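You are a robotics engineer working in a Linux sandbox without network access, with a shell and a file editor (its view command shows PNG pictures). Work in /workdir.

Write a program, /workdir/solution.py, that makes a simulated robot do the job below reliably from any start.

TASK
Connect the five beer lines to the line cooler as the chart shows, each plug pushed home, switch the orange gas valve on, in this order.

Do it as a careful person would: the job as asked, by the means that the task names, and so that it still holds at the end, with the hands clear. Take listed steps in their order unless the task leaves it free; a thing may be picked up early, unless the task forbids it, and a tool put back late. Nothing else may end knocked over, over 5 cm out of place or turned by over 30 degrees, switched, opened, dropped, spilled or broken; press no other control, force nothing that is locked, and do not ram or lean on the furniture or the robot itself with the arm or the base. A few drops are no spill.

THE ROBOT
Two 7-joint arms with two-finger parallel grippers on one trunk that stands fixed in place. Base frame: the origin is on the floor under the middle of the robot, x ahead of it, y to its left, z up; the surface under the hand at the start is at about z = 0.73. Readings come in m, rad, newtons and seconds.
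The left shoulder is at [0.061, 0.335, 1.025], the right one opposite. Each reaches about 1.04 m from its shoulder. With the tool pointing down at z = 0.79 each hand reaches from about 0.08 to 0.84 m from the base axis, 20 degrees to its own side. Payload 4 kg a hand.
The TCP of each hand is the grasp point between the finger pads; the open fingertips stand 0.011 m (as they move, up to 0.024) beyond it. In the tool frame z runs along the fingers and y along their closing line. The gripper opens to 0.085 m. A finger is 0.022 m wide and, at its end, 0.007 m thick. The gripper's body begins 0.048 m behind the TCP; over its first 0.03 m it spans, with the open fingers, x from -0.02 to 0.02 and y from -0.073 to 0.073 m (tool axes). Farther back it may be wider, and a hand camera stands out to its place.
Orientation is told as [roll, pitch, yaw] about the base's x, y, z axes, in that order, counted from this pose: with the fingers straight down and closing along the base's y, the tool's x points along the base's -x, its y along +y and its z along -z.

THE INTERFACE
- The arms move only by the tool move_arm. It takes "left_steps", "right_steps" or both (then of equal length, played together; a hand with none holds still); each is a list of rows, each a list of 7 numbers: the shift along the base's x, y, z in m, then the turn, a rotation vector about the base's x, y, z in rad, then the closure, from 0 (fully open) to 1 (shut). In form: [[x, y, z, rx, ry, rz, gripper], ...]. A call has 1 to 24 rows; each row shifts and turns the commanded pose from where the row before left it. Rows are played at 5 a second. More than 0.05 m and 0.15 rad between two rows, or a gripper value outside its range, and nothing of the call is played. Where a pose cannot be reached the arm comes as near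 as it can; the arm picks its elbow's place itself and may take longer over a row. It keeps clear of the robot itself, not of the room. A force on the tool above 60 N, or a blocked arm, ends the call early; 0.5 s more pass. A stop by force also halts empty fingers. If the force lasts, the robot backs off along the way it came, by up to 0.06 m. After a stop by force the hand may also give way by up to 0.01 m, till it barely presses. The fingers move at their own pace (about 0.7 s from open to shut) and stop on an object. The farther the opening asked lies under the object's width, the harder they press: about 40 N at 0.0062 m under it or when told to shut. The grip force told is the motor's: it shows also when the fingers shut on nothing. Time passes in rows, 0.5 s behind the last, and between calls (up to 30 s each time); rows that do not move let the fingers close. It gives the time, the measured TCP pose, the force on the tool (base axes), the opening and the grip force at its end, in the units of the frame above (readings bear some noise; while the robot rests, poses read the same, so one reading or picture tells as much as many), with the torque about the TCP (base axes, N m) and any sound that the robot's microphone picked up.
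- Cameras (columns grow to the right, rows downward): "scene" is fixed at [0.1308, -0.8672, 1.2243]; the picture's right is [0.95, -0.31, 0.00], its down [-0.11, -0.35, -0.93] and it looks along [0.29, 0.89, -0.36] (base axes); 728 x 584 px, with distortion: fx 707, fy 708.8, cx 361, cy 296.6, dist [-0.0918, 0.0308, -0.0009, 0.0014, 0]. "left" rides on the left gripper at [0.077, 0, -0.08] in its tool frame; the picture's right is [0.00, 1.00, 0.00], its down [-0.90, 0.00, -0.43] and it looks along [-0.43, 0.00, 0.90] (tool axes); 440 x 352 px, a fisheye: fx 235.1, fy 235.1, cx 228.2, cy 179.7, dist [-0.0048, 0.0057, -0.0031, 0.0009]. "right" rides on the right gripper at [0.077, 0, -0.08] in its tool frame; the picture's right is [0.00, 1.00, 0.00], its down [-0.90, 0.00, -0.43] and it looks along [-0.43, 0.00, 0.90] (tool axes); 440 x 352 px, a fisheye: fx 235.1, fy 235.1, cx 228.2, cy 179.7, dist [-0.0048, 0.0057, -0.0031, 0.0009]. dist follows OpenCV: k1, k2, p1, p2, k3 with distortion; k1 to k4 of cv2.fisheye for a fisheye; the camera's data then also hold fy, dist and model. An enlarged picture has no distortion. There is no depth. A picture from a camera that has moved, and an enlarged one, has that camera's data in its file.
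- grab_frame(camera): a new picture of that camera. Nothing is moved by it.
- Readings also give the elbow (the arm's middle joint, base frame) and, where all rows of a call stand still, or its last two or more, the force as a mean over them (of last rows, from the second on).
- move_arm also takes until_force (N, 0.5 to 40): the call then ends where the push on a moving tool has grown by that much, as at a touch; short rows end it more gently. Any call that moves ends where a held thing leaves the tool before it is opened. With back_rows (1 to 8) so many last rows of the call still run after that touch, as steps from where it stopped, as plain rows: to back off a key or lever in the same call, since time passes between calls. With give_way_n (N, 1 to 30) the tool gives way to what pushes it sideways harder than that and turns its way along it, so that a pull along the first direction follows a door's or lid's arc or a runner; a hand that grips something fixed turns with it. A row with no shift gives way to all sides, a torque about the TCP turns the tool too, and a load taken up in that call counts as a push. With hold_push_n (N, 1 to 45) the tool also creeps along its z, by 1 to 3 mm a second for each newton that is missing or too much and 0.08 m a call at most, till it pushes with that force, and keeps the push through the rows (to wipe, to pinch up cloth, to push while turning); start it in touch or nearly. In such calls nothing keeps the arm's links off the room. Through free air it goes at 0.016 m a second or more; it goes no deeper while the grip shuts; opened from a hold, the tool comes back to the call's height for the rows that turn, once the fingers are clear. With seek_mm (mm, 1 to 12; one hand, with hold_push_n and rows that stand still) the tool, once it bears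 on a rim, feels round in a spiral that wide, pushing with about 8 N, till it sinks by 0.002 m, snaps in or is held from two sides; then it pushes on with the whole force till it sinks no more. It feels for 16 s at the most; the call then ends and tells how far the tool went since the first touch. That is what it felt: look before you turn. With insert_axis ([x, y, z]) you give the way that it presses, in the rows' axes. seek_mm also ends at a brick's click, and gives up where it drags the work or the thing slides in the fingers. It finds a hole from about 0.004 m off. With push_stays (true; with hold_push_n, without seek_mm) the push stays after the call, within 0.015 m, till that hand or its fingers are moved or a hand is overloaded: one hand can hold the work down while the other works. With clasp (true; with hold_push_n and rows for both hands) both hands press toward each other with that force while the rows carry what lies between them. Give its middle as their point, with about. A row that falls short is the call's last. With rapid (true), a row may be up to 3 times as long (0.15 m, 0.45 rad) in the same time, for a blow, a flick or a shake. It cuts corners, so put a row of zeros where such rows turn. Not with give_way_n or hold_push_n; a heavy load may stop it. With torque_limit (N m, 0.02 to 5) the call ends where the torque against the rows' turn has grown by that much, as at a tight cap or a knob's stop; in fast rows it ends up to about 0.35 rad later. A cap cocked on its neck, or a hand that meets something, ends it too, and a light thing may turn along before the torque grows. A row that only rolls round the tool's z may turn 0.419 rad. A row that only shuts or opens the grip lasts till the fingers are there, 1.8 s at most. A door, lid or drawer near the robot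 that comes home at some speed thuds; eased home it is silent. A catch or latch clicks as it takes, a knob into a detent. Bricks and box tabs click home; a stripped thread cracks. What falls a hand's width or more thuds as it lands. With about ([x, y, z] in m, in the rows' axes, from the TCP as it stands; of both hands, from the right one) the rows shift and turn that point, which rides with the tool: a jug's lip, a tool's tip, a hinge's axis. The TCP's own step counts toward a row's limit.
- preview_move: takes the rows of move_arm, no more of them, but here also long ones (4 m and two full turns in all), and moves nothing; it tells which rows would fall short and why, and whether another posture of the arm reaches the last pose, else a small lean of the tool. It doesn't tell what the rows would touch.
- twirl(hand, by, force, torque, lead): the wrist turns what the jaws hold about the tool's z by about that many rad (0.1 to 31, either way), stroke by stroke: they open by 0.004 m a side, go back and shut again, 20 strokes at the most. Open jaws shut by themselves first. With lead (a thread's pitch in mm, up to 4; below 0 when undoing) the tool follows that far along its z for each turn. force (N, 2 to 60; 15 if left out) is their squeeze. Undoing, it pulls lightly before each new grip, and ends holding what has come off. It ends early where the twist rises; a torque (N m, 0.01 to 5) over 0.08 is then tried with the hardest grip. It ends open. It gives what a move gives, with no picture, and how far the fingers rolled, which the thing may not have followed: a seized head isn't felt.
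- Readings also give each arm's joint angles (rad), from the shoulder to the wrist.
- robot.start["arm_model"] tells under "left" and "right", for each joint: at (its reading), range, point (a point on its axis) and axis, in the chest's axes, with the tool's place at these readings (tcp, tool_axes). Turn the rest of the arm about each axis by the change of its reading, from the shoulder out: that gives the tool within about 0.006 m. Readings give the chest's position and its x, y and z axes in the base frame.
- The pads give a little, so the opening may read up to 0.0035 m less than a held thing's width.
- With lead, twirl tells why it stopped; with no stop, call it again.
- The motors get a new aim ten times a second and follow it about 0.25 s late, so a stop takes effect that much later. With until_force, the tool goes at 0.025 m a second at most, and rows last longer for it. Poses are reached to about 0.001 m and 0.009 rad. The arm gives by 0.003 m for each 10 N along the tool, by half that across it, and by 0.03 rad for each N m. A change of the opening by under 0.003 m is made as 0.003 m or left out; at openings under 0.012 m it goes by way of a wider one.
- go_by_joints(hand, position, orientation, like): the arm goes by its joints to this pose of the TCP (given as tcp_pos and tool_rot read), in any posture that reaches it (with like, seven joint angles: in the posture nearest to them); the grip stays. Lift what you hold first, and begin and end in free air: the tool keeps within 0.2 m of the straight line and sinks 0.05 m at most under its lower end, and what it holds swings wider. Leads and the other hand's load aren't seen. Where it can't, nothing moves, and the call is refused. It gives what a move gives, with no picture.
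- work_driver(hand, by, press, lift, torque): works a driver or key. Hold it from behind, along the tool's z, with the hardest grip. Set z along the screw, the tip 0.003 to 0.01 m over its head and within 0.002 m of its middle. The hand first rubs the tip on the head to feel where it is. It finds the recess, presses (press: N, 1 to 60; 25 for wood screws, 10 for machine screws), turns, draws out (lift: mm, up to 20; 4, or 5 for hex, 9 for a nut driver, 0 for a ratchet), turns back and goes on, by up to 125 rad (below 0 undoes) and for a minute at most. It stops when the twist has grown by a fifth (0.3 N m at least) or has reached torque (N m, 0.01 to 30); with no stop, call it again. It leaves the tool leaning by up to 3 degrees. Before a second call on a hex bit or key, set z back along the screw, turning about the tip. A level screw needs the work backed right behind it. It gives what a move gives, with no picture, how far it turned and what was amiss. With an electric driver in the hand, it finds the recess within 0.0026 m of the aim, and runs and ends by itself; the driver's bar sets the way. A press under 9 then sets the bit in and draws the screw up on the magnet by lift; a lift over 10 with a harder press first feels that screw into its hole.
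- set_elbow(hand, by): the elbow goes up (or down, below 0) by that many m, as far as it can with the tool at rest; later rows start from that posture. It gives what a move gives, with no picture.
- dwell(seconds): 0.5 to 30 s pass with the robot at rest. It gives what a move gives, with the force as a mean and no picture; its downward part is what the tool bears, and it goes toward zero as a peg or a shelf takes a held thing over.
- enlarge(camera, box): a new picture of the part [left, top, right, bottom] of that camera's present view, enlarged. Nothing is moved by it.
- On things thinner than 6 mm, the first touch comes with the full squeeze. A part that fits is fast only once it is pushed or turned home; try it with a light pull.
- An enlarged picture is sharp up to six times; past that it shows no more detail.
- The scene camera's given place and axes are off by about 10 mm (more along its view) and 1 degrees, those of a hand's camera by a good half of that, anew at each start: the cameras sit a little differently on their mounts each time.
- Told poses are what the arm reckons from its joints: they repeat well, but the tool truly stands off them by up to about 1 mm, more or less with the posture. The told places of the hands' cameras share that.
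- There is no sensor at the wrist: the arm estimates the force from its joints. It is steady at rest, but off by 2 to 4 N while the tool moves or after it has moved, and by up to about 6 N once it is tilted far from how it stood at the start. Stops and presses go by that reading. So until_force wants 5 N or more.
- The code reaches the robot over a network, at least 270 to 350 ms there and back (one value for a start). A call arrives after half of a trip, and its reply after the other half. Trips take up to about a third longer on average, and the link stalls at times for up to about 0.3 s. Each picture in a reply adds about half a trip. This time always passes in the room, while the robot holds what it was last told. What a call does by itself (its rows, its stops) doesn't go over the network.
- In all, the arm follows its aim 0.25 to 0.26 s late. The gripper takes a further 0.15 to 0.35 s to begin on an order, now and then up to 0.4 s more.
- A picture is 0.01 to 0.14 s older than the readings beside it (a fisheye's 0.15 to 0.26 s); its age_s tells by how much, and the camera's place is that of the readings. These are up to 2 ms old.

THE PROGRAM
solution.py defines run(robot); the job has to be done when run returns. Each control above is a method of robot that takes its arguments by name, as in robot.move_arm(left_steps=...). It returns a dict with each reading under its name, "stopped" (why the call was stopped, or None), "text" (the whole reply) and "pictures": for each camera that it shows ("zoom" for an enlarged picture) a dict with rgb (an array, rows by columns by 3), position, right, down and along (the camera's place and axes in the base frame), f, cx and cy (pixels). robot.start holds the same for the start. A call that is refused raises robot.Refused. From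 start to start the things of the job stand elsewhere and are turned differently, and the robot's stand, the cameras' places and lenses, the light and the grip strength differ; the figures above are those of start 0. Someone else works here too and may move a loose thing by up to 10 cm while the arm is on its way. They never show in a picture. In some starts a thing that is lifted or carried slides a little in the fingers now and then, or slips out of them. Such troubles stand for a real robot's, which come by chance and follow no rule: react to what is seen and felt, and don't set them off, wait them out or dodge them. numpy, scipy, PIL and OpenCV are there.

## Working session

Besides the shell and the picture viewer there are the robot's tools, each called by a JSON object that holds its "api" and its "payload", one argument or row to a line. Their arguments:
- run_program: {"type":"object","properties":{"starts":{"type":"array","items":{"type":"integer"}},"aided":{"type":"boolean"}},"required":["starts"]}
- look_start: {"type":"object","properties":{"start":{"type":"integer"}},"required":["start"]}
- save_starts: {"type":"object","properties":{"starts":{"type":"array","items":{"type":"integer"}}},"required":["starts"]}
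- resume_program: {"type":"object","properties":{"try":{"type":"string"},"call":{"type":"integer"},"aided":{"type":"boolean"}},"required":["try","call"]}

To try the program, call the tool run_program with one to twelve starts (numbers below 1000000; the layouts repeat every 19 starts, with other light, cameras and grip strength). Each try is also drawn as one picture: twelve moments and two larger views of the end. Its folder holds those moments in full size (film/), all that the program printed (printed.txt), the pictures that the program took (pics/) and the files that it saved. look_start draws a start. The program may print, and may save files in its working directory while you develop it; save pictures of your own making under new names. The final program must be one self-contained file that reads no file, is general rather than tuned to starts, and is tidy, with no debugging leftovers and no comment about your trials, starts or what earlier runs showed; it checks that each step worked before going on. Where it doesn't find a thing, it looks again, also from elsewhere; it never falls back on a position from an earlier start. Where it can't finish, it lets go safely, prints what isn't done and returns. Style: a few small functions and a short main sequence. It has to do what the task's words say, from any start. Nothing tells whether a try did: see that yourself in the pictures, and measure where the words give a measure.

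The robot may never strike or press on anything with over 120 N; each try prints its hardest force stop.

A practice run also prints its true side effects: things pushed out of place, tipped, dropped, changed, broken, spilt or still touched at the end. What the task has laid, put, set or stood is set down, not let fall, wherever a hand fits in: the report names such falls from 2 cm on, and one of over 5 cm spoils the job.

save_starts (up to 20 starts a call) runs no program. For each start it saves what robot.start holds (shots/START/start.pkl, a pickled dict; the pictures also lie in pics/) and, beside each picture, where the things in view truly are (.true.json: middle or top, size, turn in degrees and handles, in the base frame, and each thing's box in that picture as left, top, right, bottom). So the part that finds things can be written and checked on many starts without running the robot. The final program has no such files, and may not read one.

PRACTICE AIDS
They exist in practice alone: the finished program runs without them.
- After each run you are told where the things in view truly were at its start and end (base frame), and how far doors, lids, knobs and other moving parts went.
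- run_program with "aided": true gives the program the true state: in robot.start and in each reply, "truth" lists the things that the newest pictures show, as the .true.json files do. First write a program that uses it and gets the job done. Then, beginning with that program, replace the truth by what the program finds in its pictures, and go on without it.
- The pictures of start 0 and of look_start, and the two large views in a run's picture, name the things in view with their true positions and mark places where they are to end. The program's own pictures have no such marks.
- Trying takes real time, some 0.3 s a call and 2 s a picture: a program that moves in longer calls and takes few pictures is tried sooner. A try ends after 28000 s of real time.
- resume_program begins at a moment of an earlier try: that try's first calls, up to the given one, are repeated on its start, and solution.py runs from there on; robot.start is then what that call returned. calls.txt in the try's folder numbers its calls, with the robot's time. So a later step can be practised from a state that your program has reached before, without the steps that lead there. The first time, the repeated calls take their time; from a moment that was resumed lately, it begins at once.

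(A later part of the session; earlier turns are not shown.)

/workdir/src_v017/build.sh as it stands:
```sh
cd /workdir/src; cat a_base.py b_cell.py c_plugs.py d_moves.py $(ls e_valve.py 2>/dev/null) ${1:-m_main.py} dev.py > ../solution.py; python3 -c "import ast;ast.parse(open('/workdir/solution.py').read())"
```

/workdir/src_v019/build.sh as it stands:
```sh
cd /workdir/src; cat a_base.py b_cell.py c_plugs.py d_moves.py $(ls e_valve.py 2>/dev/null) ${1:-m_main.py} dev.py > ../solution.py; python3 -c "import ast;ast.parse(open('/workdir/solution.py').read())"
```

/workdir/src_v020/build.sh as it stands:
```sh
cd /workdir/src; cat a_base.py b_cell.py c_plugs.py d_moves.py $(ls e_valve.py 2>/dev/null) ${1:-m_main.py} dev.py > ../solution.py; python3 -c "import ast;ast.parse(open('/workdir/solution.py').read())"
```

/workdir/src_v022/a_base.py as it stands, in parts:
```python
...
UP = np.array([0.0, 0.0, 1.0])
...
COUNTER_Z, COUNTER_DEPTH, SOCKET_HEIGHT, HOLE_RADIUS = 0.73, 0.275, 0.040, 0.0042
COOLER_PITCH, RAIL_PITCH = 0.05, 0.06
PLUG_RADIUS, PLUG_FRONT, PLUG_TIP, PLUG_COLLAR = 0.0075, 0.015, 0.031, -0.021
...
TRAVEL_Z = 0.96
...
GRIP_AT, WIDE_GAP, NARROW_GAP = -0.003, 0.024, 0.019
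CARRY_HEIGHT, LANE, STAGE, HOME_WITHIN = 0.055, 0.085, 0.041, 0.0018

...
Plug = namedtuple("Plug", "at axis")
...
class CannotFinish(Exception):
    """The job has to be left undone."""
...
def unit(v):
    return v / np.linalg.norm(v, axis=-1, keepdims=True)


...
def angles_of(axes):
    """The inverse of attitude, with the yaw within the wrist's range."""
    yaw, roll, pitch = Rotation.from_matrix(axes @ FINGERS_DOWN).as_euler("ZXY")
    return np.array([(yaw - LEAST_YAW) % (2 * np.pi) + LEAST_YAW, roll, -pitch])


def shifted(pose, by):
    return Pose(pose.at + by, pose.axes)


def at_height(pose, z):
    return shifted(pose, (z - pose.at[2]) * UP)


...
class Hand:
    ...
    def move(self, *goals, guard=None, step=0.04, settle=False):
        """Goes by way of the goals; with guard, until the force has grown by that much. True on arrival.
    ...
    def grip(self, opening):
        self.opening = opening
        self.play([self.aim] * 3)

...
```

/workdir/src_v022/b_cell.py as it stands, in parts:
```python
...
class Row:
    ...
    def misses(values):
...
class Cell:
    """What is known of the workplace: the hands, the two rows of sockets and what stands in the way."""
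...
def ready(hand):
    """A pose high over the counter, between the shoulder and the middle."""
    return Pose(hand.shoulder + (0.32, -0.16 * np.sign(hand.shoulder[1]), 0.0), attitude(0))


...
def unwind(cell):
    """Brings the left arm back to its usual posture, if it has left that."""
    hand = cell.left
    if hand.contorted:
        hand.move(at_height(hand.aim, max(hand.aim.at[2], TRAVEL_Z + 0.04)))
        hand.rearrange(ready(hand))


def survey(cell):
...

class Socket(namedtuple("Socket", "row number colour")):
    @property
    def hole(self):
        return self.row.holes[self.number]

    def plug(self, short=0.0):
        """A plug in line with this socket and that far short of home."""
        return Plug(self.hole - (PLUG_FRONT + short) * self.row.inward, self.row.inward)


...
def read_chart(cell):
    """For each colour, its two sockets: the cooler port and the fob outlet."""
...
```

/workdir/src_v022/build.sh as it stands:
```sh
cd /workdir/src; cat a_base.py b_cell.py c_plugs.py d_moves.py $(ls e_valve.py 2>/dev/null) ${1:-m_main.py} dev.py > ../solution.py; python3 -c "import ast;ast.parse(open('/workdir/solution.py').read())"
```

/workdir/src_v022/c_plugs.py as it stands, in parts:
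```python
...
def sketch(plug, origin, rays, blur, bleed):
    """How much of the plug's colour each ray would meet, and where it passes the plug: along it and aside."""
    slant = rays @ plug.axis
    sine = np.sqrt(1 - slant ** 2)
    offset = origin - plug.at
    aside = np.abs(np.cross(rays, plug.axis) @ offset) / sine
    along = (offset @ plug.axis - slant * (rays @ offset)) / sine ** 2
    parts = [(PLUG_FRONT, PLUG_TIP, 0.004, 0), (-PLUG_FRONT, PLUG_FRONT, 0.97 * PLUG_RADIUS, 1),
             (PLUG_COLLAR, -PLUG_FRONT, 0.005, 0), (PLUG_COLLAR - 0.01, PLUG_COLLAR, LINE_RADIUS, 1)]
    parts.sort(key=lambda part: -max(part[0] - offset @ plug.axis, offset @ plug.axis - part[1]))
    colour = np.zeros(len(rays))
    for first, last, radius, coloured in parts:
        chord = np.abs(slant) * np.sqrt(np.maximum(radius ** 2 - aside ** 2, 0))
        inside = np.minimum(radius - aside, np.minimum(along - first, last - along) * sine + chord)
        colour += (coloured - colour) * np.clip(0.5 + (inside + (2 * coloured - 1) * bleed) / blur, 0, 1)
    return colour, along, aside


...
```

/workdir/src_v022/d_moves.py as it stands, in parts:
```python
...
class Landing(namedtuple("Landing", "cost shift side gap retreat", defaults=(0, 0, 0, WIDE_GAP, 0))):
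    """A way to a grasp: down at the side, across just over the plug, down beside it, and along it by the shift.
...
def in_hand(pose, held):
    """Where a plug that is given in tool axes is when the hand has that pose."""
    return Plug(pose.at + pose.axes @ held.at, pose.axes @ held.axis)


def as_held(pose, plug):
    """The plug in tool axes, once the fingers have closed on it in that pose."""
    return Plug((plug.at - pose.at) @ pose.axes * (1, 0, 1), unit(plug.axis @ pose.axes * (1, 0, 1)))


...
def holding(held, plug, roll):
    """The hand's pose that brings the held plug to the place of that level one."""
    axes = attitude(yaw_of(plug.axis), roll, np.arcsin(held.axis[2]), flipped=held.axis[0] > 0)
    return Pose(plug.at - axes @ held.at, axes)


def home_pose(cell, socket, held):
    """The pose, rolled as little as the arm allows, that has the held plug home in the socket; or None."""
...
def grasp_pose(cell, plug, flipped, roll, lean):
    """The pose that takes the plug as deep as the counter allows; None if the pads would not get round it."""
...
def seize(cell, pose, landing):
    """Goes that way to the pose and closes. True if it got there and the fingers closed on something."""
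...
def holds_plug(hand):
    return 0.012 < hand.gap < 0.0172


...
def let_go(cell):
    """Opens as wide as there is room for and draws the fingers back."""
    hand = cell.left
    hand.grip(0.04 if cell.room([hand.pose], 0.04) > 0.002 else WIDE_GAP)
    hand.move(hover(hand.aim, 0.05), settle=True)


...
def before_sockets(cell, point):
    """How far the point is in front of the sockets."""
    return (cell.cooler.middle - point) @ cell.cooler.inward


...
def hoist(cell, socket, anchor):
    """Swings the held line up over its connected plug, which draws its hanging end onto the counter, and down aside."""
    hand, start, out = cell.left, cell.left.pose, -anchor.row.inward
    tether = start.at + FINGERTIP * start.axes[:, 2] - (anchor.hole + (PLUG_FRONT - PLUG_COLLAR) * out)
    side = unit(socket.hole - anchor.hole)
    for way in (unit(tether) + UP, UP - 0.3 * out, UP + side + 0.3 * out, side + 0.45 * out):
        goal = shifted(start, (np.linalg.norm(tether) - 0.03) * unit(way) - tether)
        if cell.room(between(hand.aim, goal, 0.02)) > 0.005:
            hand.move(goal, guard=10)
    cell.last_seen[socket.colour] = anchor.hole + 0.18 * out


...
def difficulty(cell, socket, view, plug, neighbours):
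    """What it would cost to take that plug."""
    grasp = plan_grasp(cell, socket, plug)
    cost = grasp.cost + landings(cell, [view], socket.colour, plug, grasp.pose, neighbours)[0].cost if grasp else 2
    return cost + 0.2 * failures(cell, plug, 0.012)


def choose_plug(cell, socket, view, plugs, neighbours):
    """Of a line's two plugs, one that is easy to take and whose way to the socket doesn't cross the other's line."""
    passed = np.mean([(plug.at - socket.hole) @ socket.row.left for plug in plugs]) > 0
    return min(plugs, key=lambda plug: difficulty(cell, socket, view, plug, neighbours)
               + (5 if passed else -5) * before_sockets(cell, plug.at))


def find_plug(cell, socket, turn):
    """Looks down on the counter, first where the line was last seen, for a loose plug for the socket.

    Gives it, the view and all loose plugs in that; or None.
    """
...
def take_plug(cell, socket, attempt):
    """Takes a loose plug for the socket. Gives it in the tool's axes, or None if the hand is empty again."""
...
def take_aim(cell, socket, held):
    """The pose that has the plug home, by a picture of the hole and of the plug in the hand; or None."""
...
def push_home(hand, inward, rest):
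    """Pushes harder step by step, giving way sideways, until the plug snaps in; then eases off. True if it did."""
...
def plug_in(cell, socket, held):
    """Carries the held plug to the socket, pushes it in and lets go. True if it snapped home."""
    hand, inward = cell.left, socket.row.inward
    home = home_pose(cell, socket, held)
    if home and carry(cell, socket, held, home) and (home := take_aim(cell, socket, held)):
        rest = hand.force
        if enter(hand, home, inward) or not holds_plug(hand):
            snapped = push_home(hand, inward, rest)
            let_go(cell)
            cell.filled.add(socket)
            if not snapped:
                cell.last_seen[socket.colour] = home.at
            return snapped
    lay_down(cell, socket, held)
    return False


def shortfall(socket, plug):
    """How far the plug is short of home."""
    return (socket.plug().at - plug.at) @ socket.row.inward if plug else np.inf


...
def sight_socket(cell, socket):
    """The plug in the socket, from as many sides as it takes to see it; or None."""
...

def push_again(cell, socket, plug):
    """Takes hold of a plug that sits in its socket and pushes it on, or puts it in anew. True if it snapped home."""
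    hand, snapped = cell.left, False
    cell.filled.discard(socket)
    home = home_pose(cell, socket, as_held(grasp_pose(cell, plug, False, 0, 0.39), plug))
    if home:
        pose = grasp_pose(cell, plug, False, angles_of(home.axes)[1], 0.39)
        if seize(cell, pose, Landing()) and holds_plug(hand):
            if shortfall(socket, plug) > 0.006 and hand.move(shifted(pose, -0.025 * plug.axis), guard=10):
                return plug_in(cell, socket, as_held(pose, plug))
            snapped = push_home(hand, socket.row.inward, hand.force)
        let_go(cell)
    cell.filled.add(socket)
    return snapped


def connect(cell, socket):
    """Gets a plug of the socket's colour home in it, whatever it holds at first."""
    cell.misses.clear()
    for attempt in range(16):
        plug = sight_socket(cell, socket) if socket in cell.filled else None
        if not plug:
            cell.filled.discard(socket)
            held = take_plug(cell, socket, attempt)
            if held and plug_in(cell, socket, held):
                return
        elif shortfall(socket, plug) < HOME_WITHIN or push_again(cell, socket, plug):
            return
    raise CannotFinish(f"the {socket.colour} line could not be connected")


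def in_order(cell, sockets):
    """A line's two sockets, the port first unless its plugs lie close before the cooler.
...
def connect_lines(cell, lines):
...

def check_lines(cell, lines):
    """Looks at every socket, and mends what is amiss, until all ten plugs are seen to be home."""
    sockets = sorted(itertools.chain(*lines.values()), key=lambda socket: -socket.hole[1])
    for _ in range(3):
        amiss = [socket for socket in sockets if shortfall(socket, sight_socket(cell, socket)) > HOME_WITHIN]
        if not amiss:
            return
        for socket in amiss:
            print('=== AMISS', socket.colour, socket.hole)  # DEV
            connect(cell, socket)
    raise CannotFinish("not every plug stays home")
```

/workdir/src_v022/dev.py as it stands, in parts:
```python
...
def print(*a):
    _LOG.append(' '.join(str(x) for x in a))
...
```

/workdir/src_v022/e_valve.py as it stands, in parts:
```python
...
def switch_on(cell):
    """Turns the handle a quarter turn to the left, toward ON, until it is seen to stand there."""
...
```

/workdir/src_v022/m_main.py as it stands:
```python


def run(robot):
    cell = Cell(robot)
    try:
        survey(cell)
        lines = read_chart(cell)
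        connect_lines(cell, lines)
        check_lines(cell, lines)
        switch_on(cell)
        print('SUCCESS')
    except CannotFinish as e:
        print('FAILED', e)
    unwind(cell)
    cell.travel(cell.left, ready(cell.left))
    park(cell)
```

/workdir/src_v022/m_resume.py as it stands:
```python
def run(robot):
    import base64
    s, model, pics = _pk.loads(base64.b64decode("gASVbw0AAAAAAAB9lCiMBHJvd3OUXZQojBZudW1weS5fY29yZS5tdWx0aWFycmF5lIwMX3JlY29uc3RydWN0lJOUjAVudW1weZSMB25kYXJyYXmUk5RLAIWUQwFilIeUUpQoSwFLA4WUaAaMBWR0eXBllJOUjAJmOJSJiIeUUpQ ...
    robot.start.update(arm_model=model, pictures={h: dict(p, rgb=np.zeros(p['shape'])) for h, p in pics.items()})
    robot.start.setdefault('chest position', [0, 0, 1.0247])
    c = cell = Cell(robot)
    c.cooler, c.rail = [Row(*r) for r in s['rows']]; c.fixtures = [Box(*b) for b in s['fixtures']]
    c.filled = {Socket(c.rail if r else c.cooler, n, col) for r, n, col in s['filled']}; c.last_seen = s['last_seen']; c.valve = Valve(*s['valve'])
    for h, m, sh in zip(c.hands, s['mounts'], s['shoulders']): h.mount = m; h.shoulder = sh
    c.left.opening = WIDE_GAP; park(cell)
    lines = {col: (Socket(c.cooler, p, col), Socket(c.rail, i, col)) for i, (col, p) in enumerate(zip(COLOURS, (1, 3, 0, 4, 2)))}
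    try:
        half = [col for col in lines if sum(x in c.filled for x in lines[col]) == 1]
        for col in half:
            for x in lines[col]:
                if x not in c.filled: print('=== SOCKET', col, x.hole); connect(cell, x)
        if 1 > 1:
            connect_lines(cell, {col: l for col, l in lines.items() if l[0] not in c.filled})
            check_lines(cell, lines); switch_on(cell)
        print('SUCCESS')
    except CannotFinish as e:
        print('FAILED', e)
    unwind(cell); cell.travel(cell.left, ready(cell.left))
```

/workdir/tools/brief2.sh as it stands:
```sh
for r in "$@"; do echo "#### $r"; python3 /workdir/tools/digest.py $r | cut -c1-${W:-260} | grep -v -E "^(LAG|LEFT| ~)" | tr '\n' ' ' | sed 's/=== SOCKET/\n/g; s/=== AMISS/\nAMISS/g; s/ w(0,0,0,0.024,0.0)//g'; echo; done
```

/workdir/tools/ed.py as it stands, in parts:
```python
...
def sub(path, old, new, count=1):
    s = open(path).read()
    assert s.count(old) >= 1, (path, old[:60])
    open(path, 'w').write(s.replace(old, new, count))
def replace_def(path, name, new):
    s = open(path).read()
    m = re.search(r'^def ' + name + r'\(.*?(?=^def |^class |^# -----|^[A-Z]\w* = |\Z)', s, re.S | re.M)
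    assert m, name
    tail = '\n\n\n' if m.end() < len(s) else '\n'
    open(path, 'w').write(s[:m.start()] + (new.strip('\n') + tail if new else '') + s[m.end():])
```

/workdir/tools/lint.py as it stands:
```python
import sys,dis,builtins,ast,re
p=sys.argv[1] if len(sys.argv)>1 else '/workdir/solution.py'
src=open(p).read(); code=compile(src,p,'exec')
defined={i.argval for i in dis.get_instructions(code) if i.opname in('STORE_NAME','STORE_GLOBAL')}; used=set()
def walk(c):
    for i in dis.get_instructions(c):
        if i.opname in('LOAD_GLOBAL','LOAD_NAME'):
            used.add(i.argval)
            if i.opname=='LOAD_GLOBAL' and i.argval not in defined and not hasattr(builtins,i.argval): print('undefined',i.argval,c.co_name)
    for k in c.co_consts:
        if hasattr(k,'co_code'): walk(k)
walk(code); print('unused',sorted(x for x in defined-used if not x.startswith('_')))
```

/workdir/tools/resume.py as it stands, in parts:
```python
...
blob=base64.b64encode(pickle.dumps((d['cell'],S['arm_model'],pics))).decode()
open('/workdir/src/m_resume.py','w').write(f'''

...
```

```bash
cd /workdir/src; python3 - <<'EOF'
import sys; sys.path.insert(0,'/workdir/tools')
from ed import *
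D='d_moves.py'
sub('a_base.py','CARRY_HEIGHT, LANE, STAGE, HOME_WITHIN = 0.055, 0.085, 0.041, 0.0018','CARRY_HEIGHTS, LANE, STAGE, HOME_WITHIN = (0.055, 0.11), 0.085, 0.041, 0.0018')
sub('c_plugs.py','sine = np.sqrt(1 - slant ** 2)','sine = np.sqrt(np.maximum(1 - slant ** 2, 1e-9))')
replace_def(D,'carry','''
def carry(cell, socket, held, home, height):
    """Brings the held plug, that high and along the front of the units, before the socket. True on arrival.

    If a line catches on the way, it goes back.
    """
    hand, inward, z = cell.left, socket.row.inward, cell.counter + height
    start = in_hand(hand.pose, held).at
    lifted = shifted(hand.aim, (z - start[2]) * UP)
    back = min(0.0, (socket.hole - start) @ inward - LANE) * inward
    turned = holding(held, Plug(np.r_[(start + back)[:2], z], inward), 0)
    before = shifted(home, (PLUG_FRONT - LANE) * inward + (z - socket.hole[2]) * UP)
    if hand.move(lifted, shifted(lifted, back), turned, before, shifted(home, -STAGE * inward), guard=12, settle=True):
        return True
    if holds_plug(hand) and hand.reply["stopped"]:
        hand.move(shifted(lifted, back), guard=15)
    return False
''')
sub(D,'''    if home and carry(cell, socket, held, home) and (home := take_aim(cell, socket, held)):
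''','''    arrived = home and any(holds_plug(hand) and carry(cell, socket, held, home, height) for height in CARRY_HEIGHTS)
    if arrived and (home := take_aim(cell, socket, held)):
''')
replace_def(D,'choose_plug','''
def choose_plug(cell, socket, view, plugs, neighbours):
    """Of a line's two plugs, one that is easy to take and whose way to the socket doesn't cross the other's line.

    Near the counter's edge it is the outer one, since the line's spring then drives the other one inward.
    """
    passed = np.mean([(plug.at - socket.hole) @ socket.row.left for plug in plugs]) > 0
    inner = passed and max(before_sockets(cell, plug.at) for plug in plugs) < COUNTER_DEPTH - 0.07
    return min(plugs, key=lambda plug: difficulty(cell, socket, view, plug, neighbours)
               + (5 if inner else -5) * before_sockets(cell, plug.at))
''')
sub(D,'(unit(tether) + UP, UP - 0.3 * out, UP + side + 0.3 * out, side + 0.45 * out)','(unit(tether) + UP, UP, UP + side + 0.3 * out, side + 0.45 * out)')
replace_def(D,'push_again','''
def push_again(cell, socket, plug, blocked):
    """Takes hold of a plug that sits in its socket and pushes it on. True if it snapped home.

    One that is barely in is put in anew; a blocked one is laid down, which frees a line that is pinched under it.
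    """
    hand, snapped = cell.left, False
    cell.filled.discard(socket)
    home = home_pose(cell, socket, as_held(grasp_pose(cell, plug, False, 0, 0.39), plug))
    if home:
        pose = grasp_pose(cell, plug, False, angles_of(home.axes)[1], 0.39)
        if seize(cell, pose, Landing()) and holds_plug(hand):
            if (blocked or shortfall(socket, plug) > 0.006) and hand.move(shifted(pose, -0.025 * plug.axis), guard=10):
                return (lay_down if blocked else plug_in)(cell, socket, as_held(pose, plug))
            snapped = push_home(hand, socket.row.inward, hand.force)
        let_go(cell)
    cell.filled.add(socket)
    return snapped
''')
replace_def(D,'connect','''
def connect(cell, socket):
    """Tries to get a plug of the socket's colour home in it, whatever it holds at first."""
    cell.misses.clear()
    pushes = 0
    for attempt in range(14):
        plug = sight_socket(cell, socket) if socket in cell.filled else None
        if not plug:
            cell.filled.discard(socket)
            held = take_plug(cell, socket, attempt)
            if held and plug_in(cell, socket, held):
                return
        elif shortfall(socket, plug) < HOME_WITHIN or push_again(cell, socket, plug, blocked=pushes % 3 == 2):
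            return
        pushes += bool(plug)
''')
replace_def(D,'check_lines','''
def check_lines(cell, lines):
    """Looks at every socket, and mends what is amiss, until all ten plugs are seen to be home."""
    sockets = sorted(itertools.chain(*lines.values()), key=lambda socket: -socket.hole[1])
    for last_look in (False, False, False, True):
        amiss = [socket for socket in sockets if shortfall(socket, sight_socket(cell, socket)) > HOME_WITHIN]
        if not amiss:
            return
        if last_look:
            raise CannotFinish("no plug is home in " + ", ".join(map(str, amiss)))
        for socket in amiss:
            print('=== AMISS', socket.colour, socket.hole)  # DEV
            connect(cell, socket)
''')
sub('b_cell.py','''class Socket(namedtuple("Socket", "row number colour")):
''','''class Socket(namedtuple("Socket", "row number colour")):
    def __str__(self):
        return f"the {self.colour} line's " + ("cooler port" if self.row.pitch == COOLER_PITCH else "fob outlet")

''')
open('m_main.py','w').write('''

# ---------------------------------------------------------------- the job

def stand_clear(cell):
    """Sets down and lets go of what a hand still holds, and takes both hands away."""
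    for hand in cell.hands:
        if hand.opening == 0:
            hand.move(at_height(hand.aim, min(hand.aim.at[2], cell.counter + 0.028)), guard=7)
            hand.grip(0.036)
        hand.move(at_height(hand.aim, max(hand.aim.at[2], TRAVEL_Z)))
    unwind(cell)
    for hand in cell.hands:
        hand.move(ready(hand))


def run(robot):
    cell = Cell(robot)
    to_do = ["connect the five beer lines", "switch the gas valve on"]
    try:
        survey(cell)
        lines = read_chart(cell)
        connect_lines(cell, lines)
        check_lines(cell, lines)
        to_do.pop(0)
        switch_on(cell)
        print('SUCCESS')  # DEV
    except (CannotFinish, robot.Refused) as reason:
        print(f"Not done: {' and '.join(to_do)} ({reason}).")
    stand_clear(cell)
''')
EOF
sh build.sh; python3 ../tools/lint.py; cd ..; grep -n "PIC v0[67]" runs/022_start2/log.txt | head -20; grep -n -A12 "^LEFT 0.0\|^LEFT -0.0" runs/022_start11/log.txt | cut -c1-200
```

```text
unused []
157:  PIC v060_take_hold call 131
173:  PIC v061_find_plug call 145
176:  PIC v062_close_in call 147
190:  PIC v063_pick_up call 152
194:  PIC v064_lay_down call 154
201:  PIC v065_find_plug call 160
204:  PIC v066_close_in call 162
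217:  PIC v067_pick_up call 166
222:  PIC v068_take_aim call 170
244:  PIC v069_sight_socket call 187
247:  PIC v070_sight_socket call 189
251:  PIC v071_sight_socket call 191
272:  PIC v072_sight_socket call 208
275:  PIC v073_sight_socket call 210
296:  PIC v074_sight_socket call 227
299:  PIC v075_sight_socket call 229
320:  PIC v076_sight_socket call 246
323:  PIC v077_sight_socket call 248
344:  PIC v078_sight_socket call 265
347:  PIC v079_sight_socket call 267
630:LEFT -0.00961509824216833
631-SUCCESS
632-   m402 980.5 run l n5 [0.3793 0.1758 1.0254] [ 0.  0. -0.] e [0.4 0.5 0.6] F [-1.1  2.3 -0.7] 0.0243 sw 0.37   
633-   m403 983.9 park r n13 [ 0.3115 -0.6355  1.0245] [-0.  0. -0.] e [ 0.1 -0.4 -0.3] F [ 0.3  0.7 -0.6] 0.0369 sw 1.33   
```

```bash
cd /workdir; python3 tools/resume.py 022_start2 69 1; cd src; python3 - <<'EOF'
s=open('m_resume.py').read()
s=s.replace("        for col in half:","        print('=== SOCKET red', lines['red'][1].hole); connect(cell, lines['red'][1])\n        for col in half:")
open('m_resume.py','w').write(s)
EOF
sh build.sh m_resume.py; tail -n 105 ../solution.py | cut -c1-150 | head -30
```

```text
['  PIC v069_sight_socket call 187\n']


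def run(robot):
    import base64
    s, model, pics = _pk.loads(base64.b64decode("gASVRg0AAAAAAAB9lCiMBHJvd3OUXZQojBZudW1weS5fY29yZS5tdWx0aWFycmF5lIwMX3JlY29uc3RydWN0lJOUjAVudW1weZSMB
    robot.start.update(arm_model=model, pictures={h: dict(p, rgb=np.zeros(p['shape'])) for h, p in pics.items()})
    robot.start.setdefault('chest position', [0, 0, 1.0247])
    c = cell = Cell(robot)
    c.cooler, c.rail = [Row(*r) for r in s['rows']]; c.fixtures = [Box(*b) for b in s['fixtures']]
    c.filled = {Socket(c.rail if r else c.cooler, n, col) for r, n, col in s['filled']}; c.last_seen = s['last_seen']; c.valve = Valve(*s['valve'])
    for h, m, sh in zip(c.hands, s['mounts'], s['shoulders']): h.mount = m; h.shoulder = sh
    c.left.opening = WIDE_GAP; park(cell)
    lines = {col: (Socket(c.cooler, p, col), Socket(c.rail, i, col)) for i, (col, p) in enumerate(zip(COLOURS, (1, 3, 0, 4, 2)))}
    try:
        half = [col for col in lines if sum(x in c.filled for x in lines[col]) == 1]
        print('=== SOCKET red', lines['red'][1].hole); connect(cell, lines['red'][1])
        for col in half:
            for x in lines[col]:
                if x not in c.filled: print('=== SOCKET', col, x.hole); connect(cell, x)
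        if 1 > 1:
            connect_lines(cell, {col: l for col, l in lines.items() if l[0] not in c.filled})
            check_lines(cell, lines); switch_on(cell)
        print('SUCCESS')
    except CannotFinish as e:
        print('FAILED', e)
    unwind(cell); cell.travel(cell.left, ready(cell.left))


# ---- development tracing
import pickle as _pk, sys as _sys, re as _re
```

{"api": "resume_program", "payload": {
  "try": "022_start2",
  "call": 187,
  "aided": true
}}

```text
start 2: the program ran to its end; ended at 635 s after 78 calls; force stops 0; side effects: none; picture: runs/023_start2/film.png
truly, at the start (base frame, m): yellow line middle [0.229, 0.257, 0.733]; yellow plug middle [0.246, 0.414, 0.737], turned -9.0 degrees; yellow plug middle [0.281, 0.406, 0.737], turned -11.0 degrees; red line middle [0.403, -0.134, 0.767]; red plug middle [0.27, -0.058, 0.737], turned -119.0 degrees; red plug middle [0.3, -0.027, 0.737], turned -140.0 degrees; blue line middle [0.441, 0.217, 0.733]; blue plug middle [0.406, 0.365, 0.737], turned -166.0 degrees; blue plug middle [0.44, 0.376, 0.737], turned 21.0 degrees; green line middle [0.416, -0.148, 0.733]; green plug middle [0.385, -0.017, 0.737], turned -146.0 degrees; green plug middle [0.414, 0.004, 0.737], turned 40.0 degrees; purple line middle [0.332, 0.15, 0.733]; purple plug middle [0.322, 0.308, 0.737], turned 171.0 degrees; purple plug middle [0.358, 0.306, 0.737], turned 2.0 degrees; orange gas valve middle [0.372, -0.311, 0.784], turned to 0.0 degrees (shut 0.0, open 90.0)
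truly, at the end (base frame, m): yellow line middle [0.261, 0.264, 0.733]; yellow plug middle [0.245, 0.419, 0.738], turned 160.0 degrees; yellow plug middle [0.28, 0.421, 0.738], turned 1.0 degrees; red line middle [0.344, 0.091, 0.776]; red plug middle [0.467, 0.19, 0.77], turned 94.0 degrees; red plug middle [0.467, -0.04, 0.77], turned 90.0 degrees; blue line middle [0.441, 0.217, 0.733]; blue plug middle [0.406, 0.365, 0.737], turned -166.0 degrees; blue plug middle [0.44, 0.376, 0.737], turned 21.0 degrees; green line middle [0.424, -0.152, 0.733]; green plug middle [0.391, -0.033, 0.738], turned -132.0 degrees; green plug middle [0.403, -0.01, 0.738], turned -142.0 degrees; purple line middle [0.344, 0.131, 0.733]; purple plug middle [0.332, 0.285, 0.738], turned 173.0 degrees; purple plug middle [0.356, 0.29, 0.738], turned 2.0 degrees; orange gas valve middle [0.372, -0.311, 0.784], turned to 0.0 degrees (shut 0.0, open 90.0)
truly, parts that move: orange gas valve turns from 0 (shut) to 90 (open) degrees: 0 at the start, 0 to 0 on the way, 0 at the end
SUCCESS
takes 1 rims 0 heard []
```

```bash
cd /workdir; sh tools/brief2.sh 023_start2 | cut -c1-900; cd src; sh build.sh; python3 ../tools/lint.py
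```

```text
#### 023_start2

 red -0.04  red-3.5[0.17] red-3.7[0.179] red-3.2[0.175, 2] red-3.9[0.158] red-4.0[0.162, 2] push-38.1 False red-3.4[0.171] red-3.8[0.16] red-3.9[0.163, 2] push-36.9 False red-3.6[0.175] red-3.5[0.157] red-3.5[0.163, 2] LAY PULL[-0.06 0.00 0. ]  v9/c57 0.302,-0.009 y-95 ci flip-0.68 w(0.02,0,0,0.019,0.0) STOP(seize) h h push-16.1 True SUCCESS 
unused []
```

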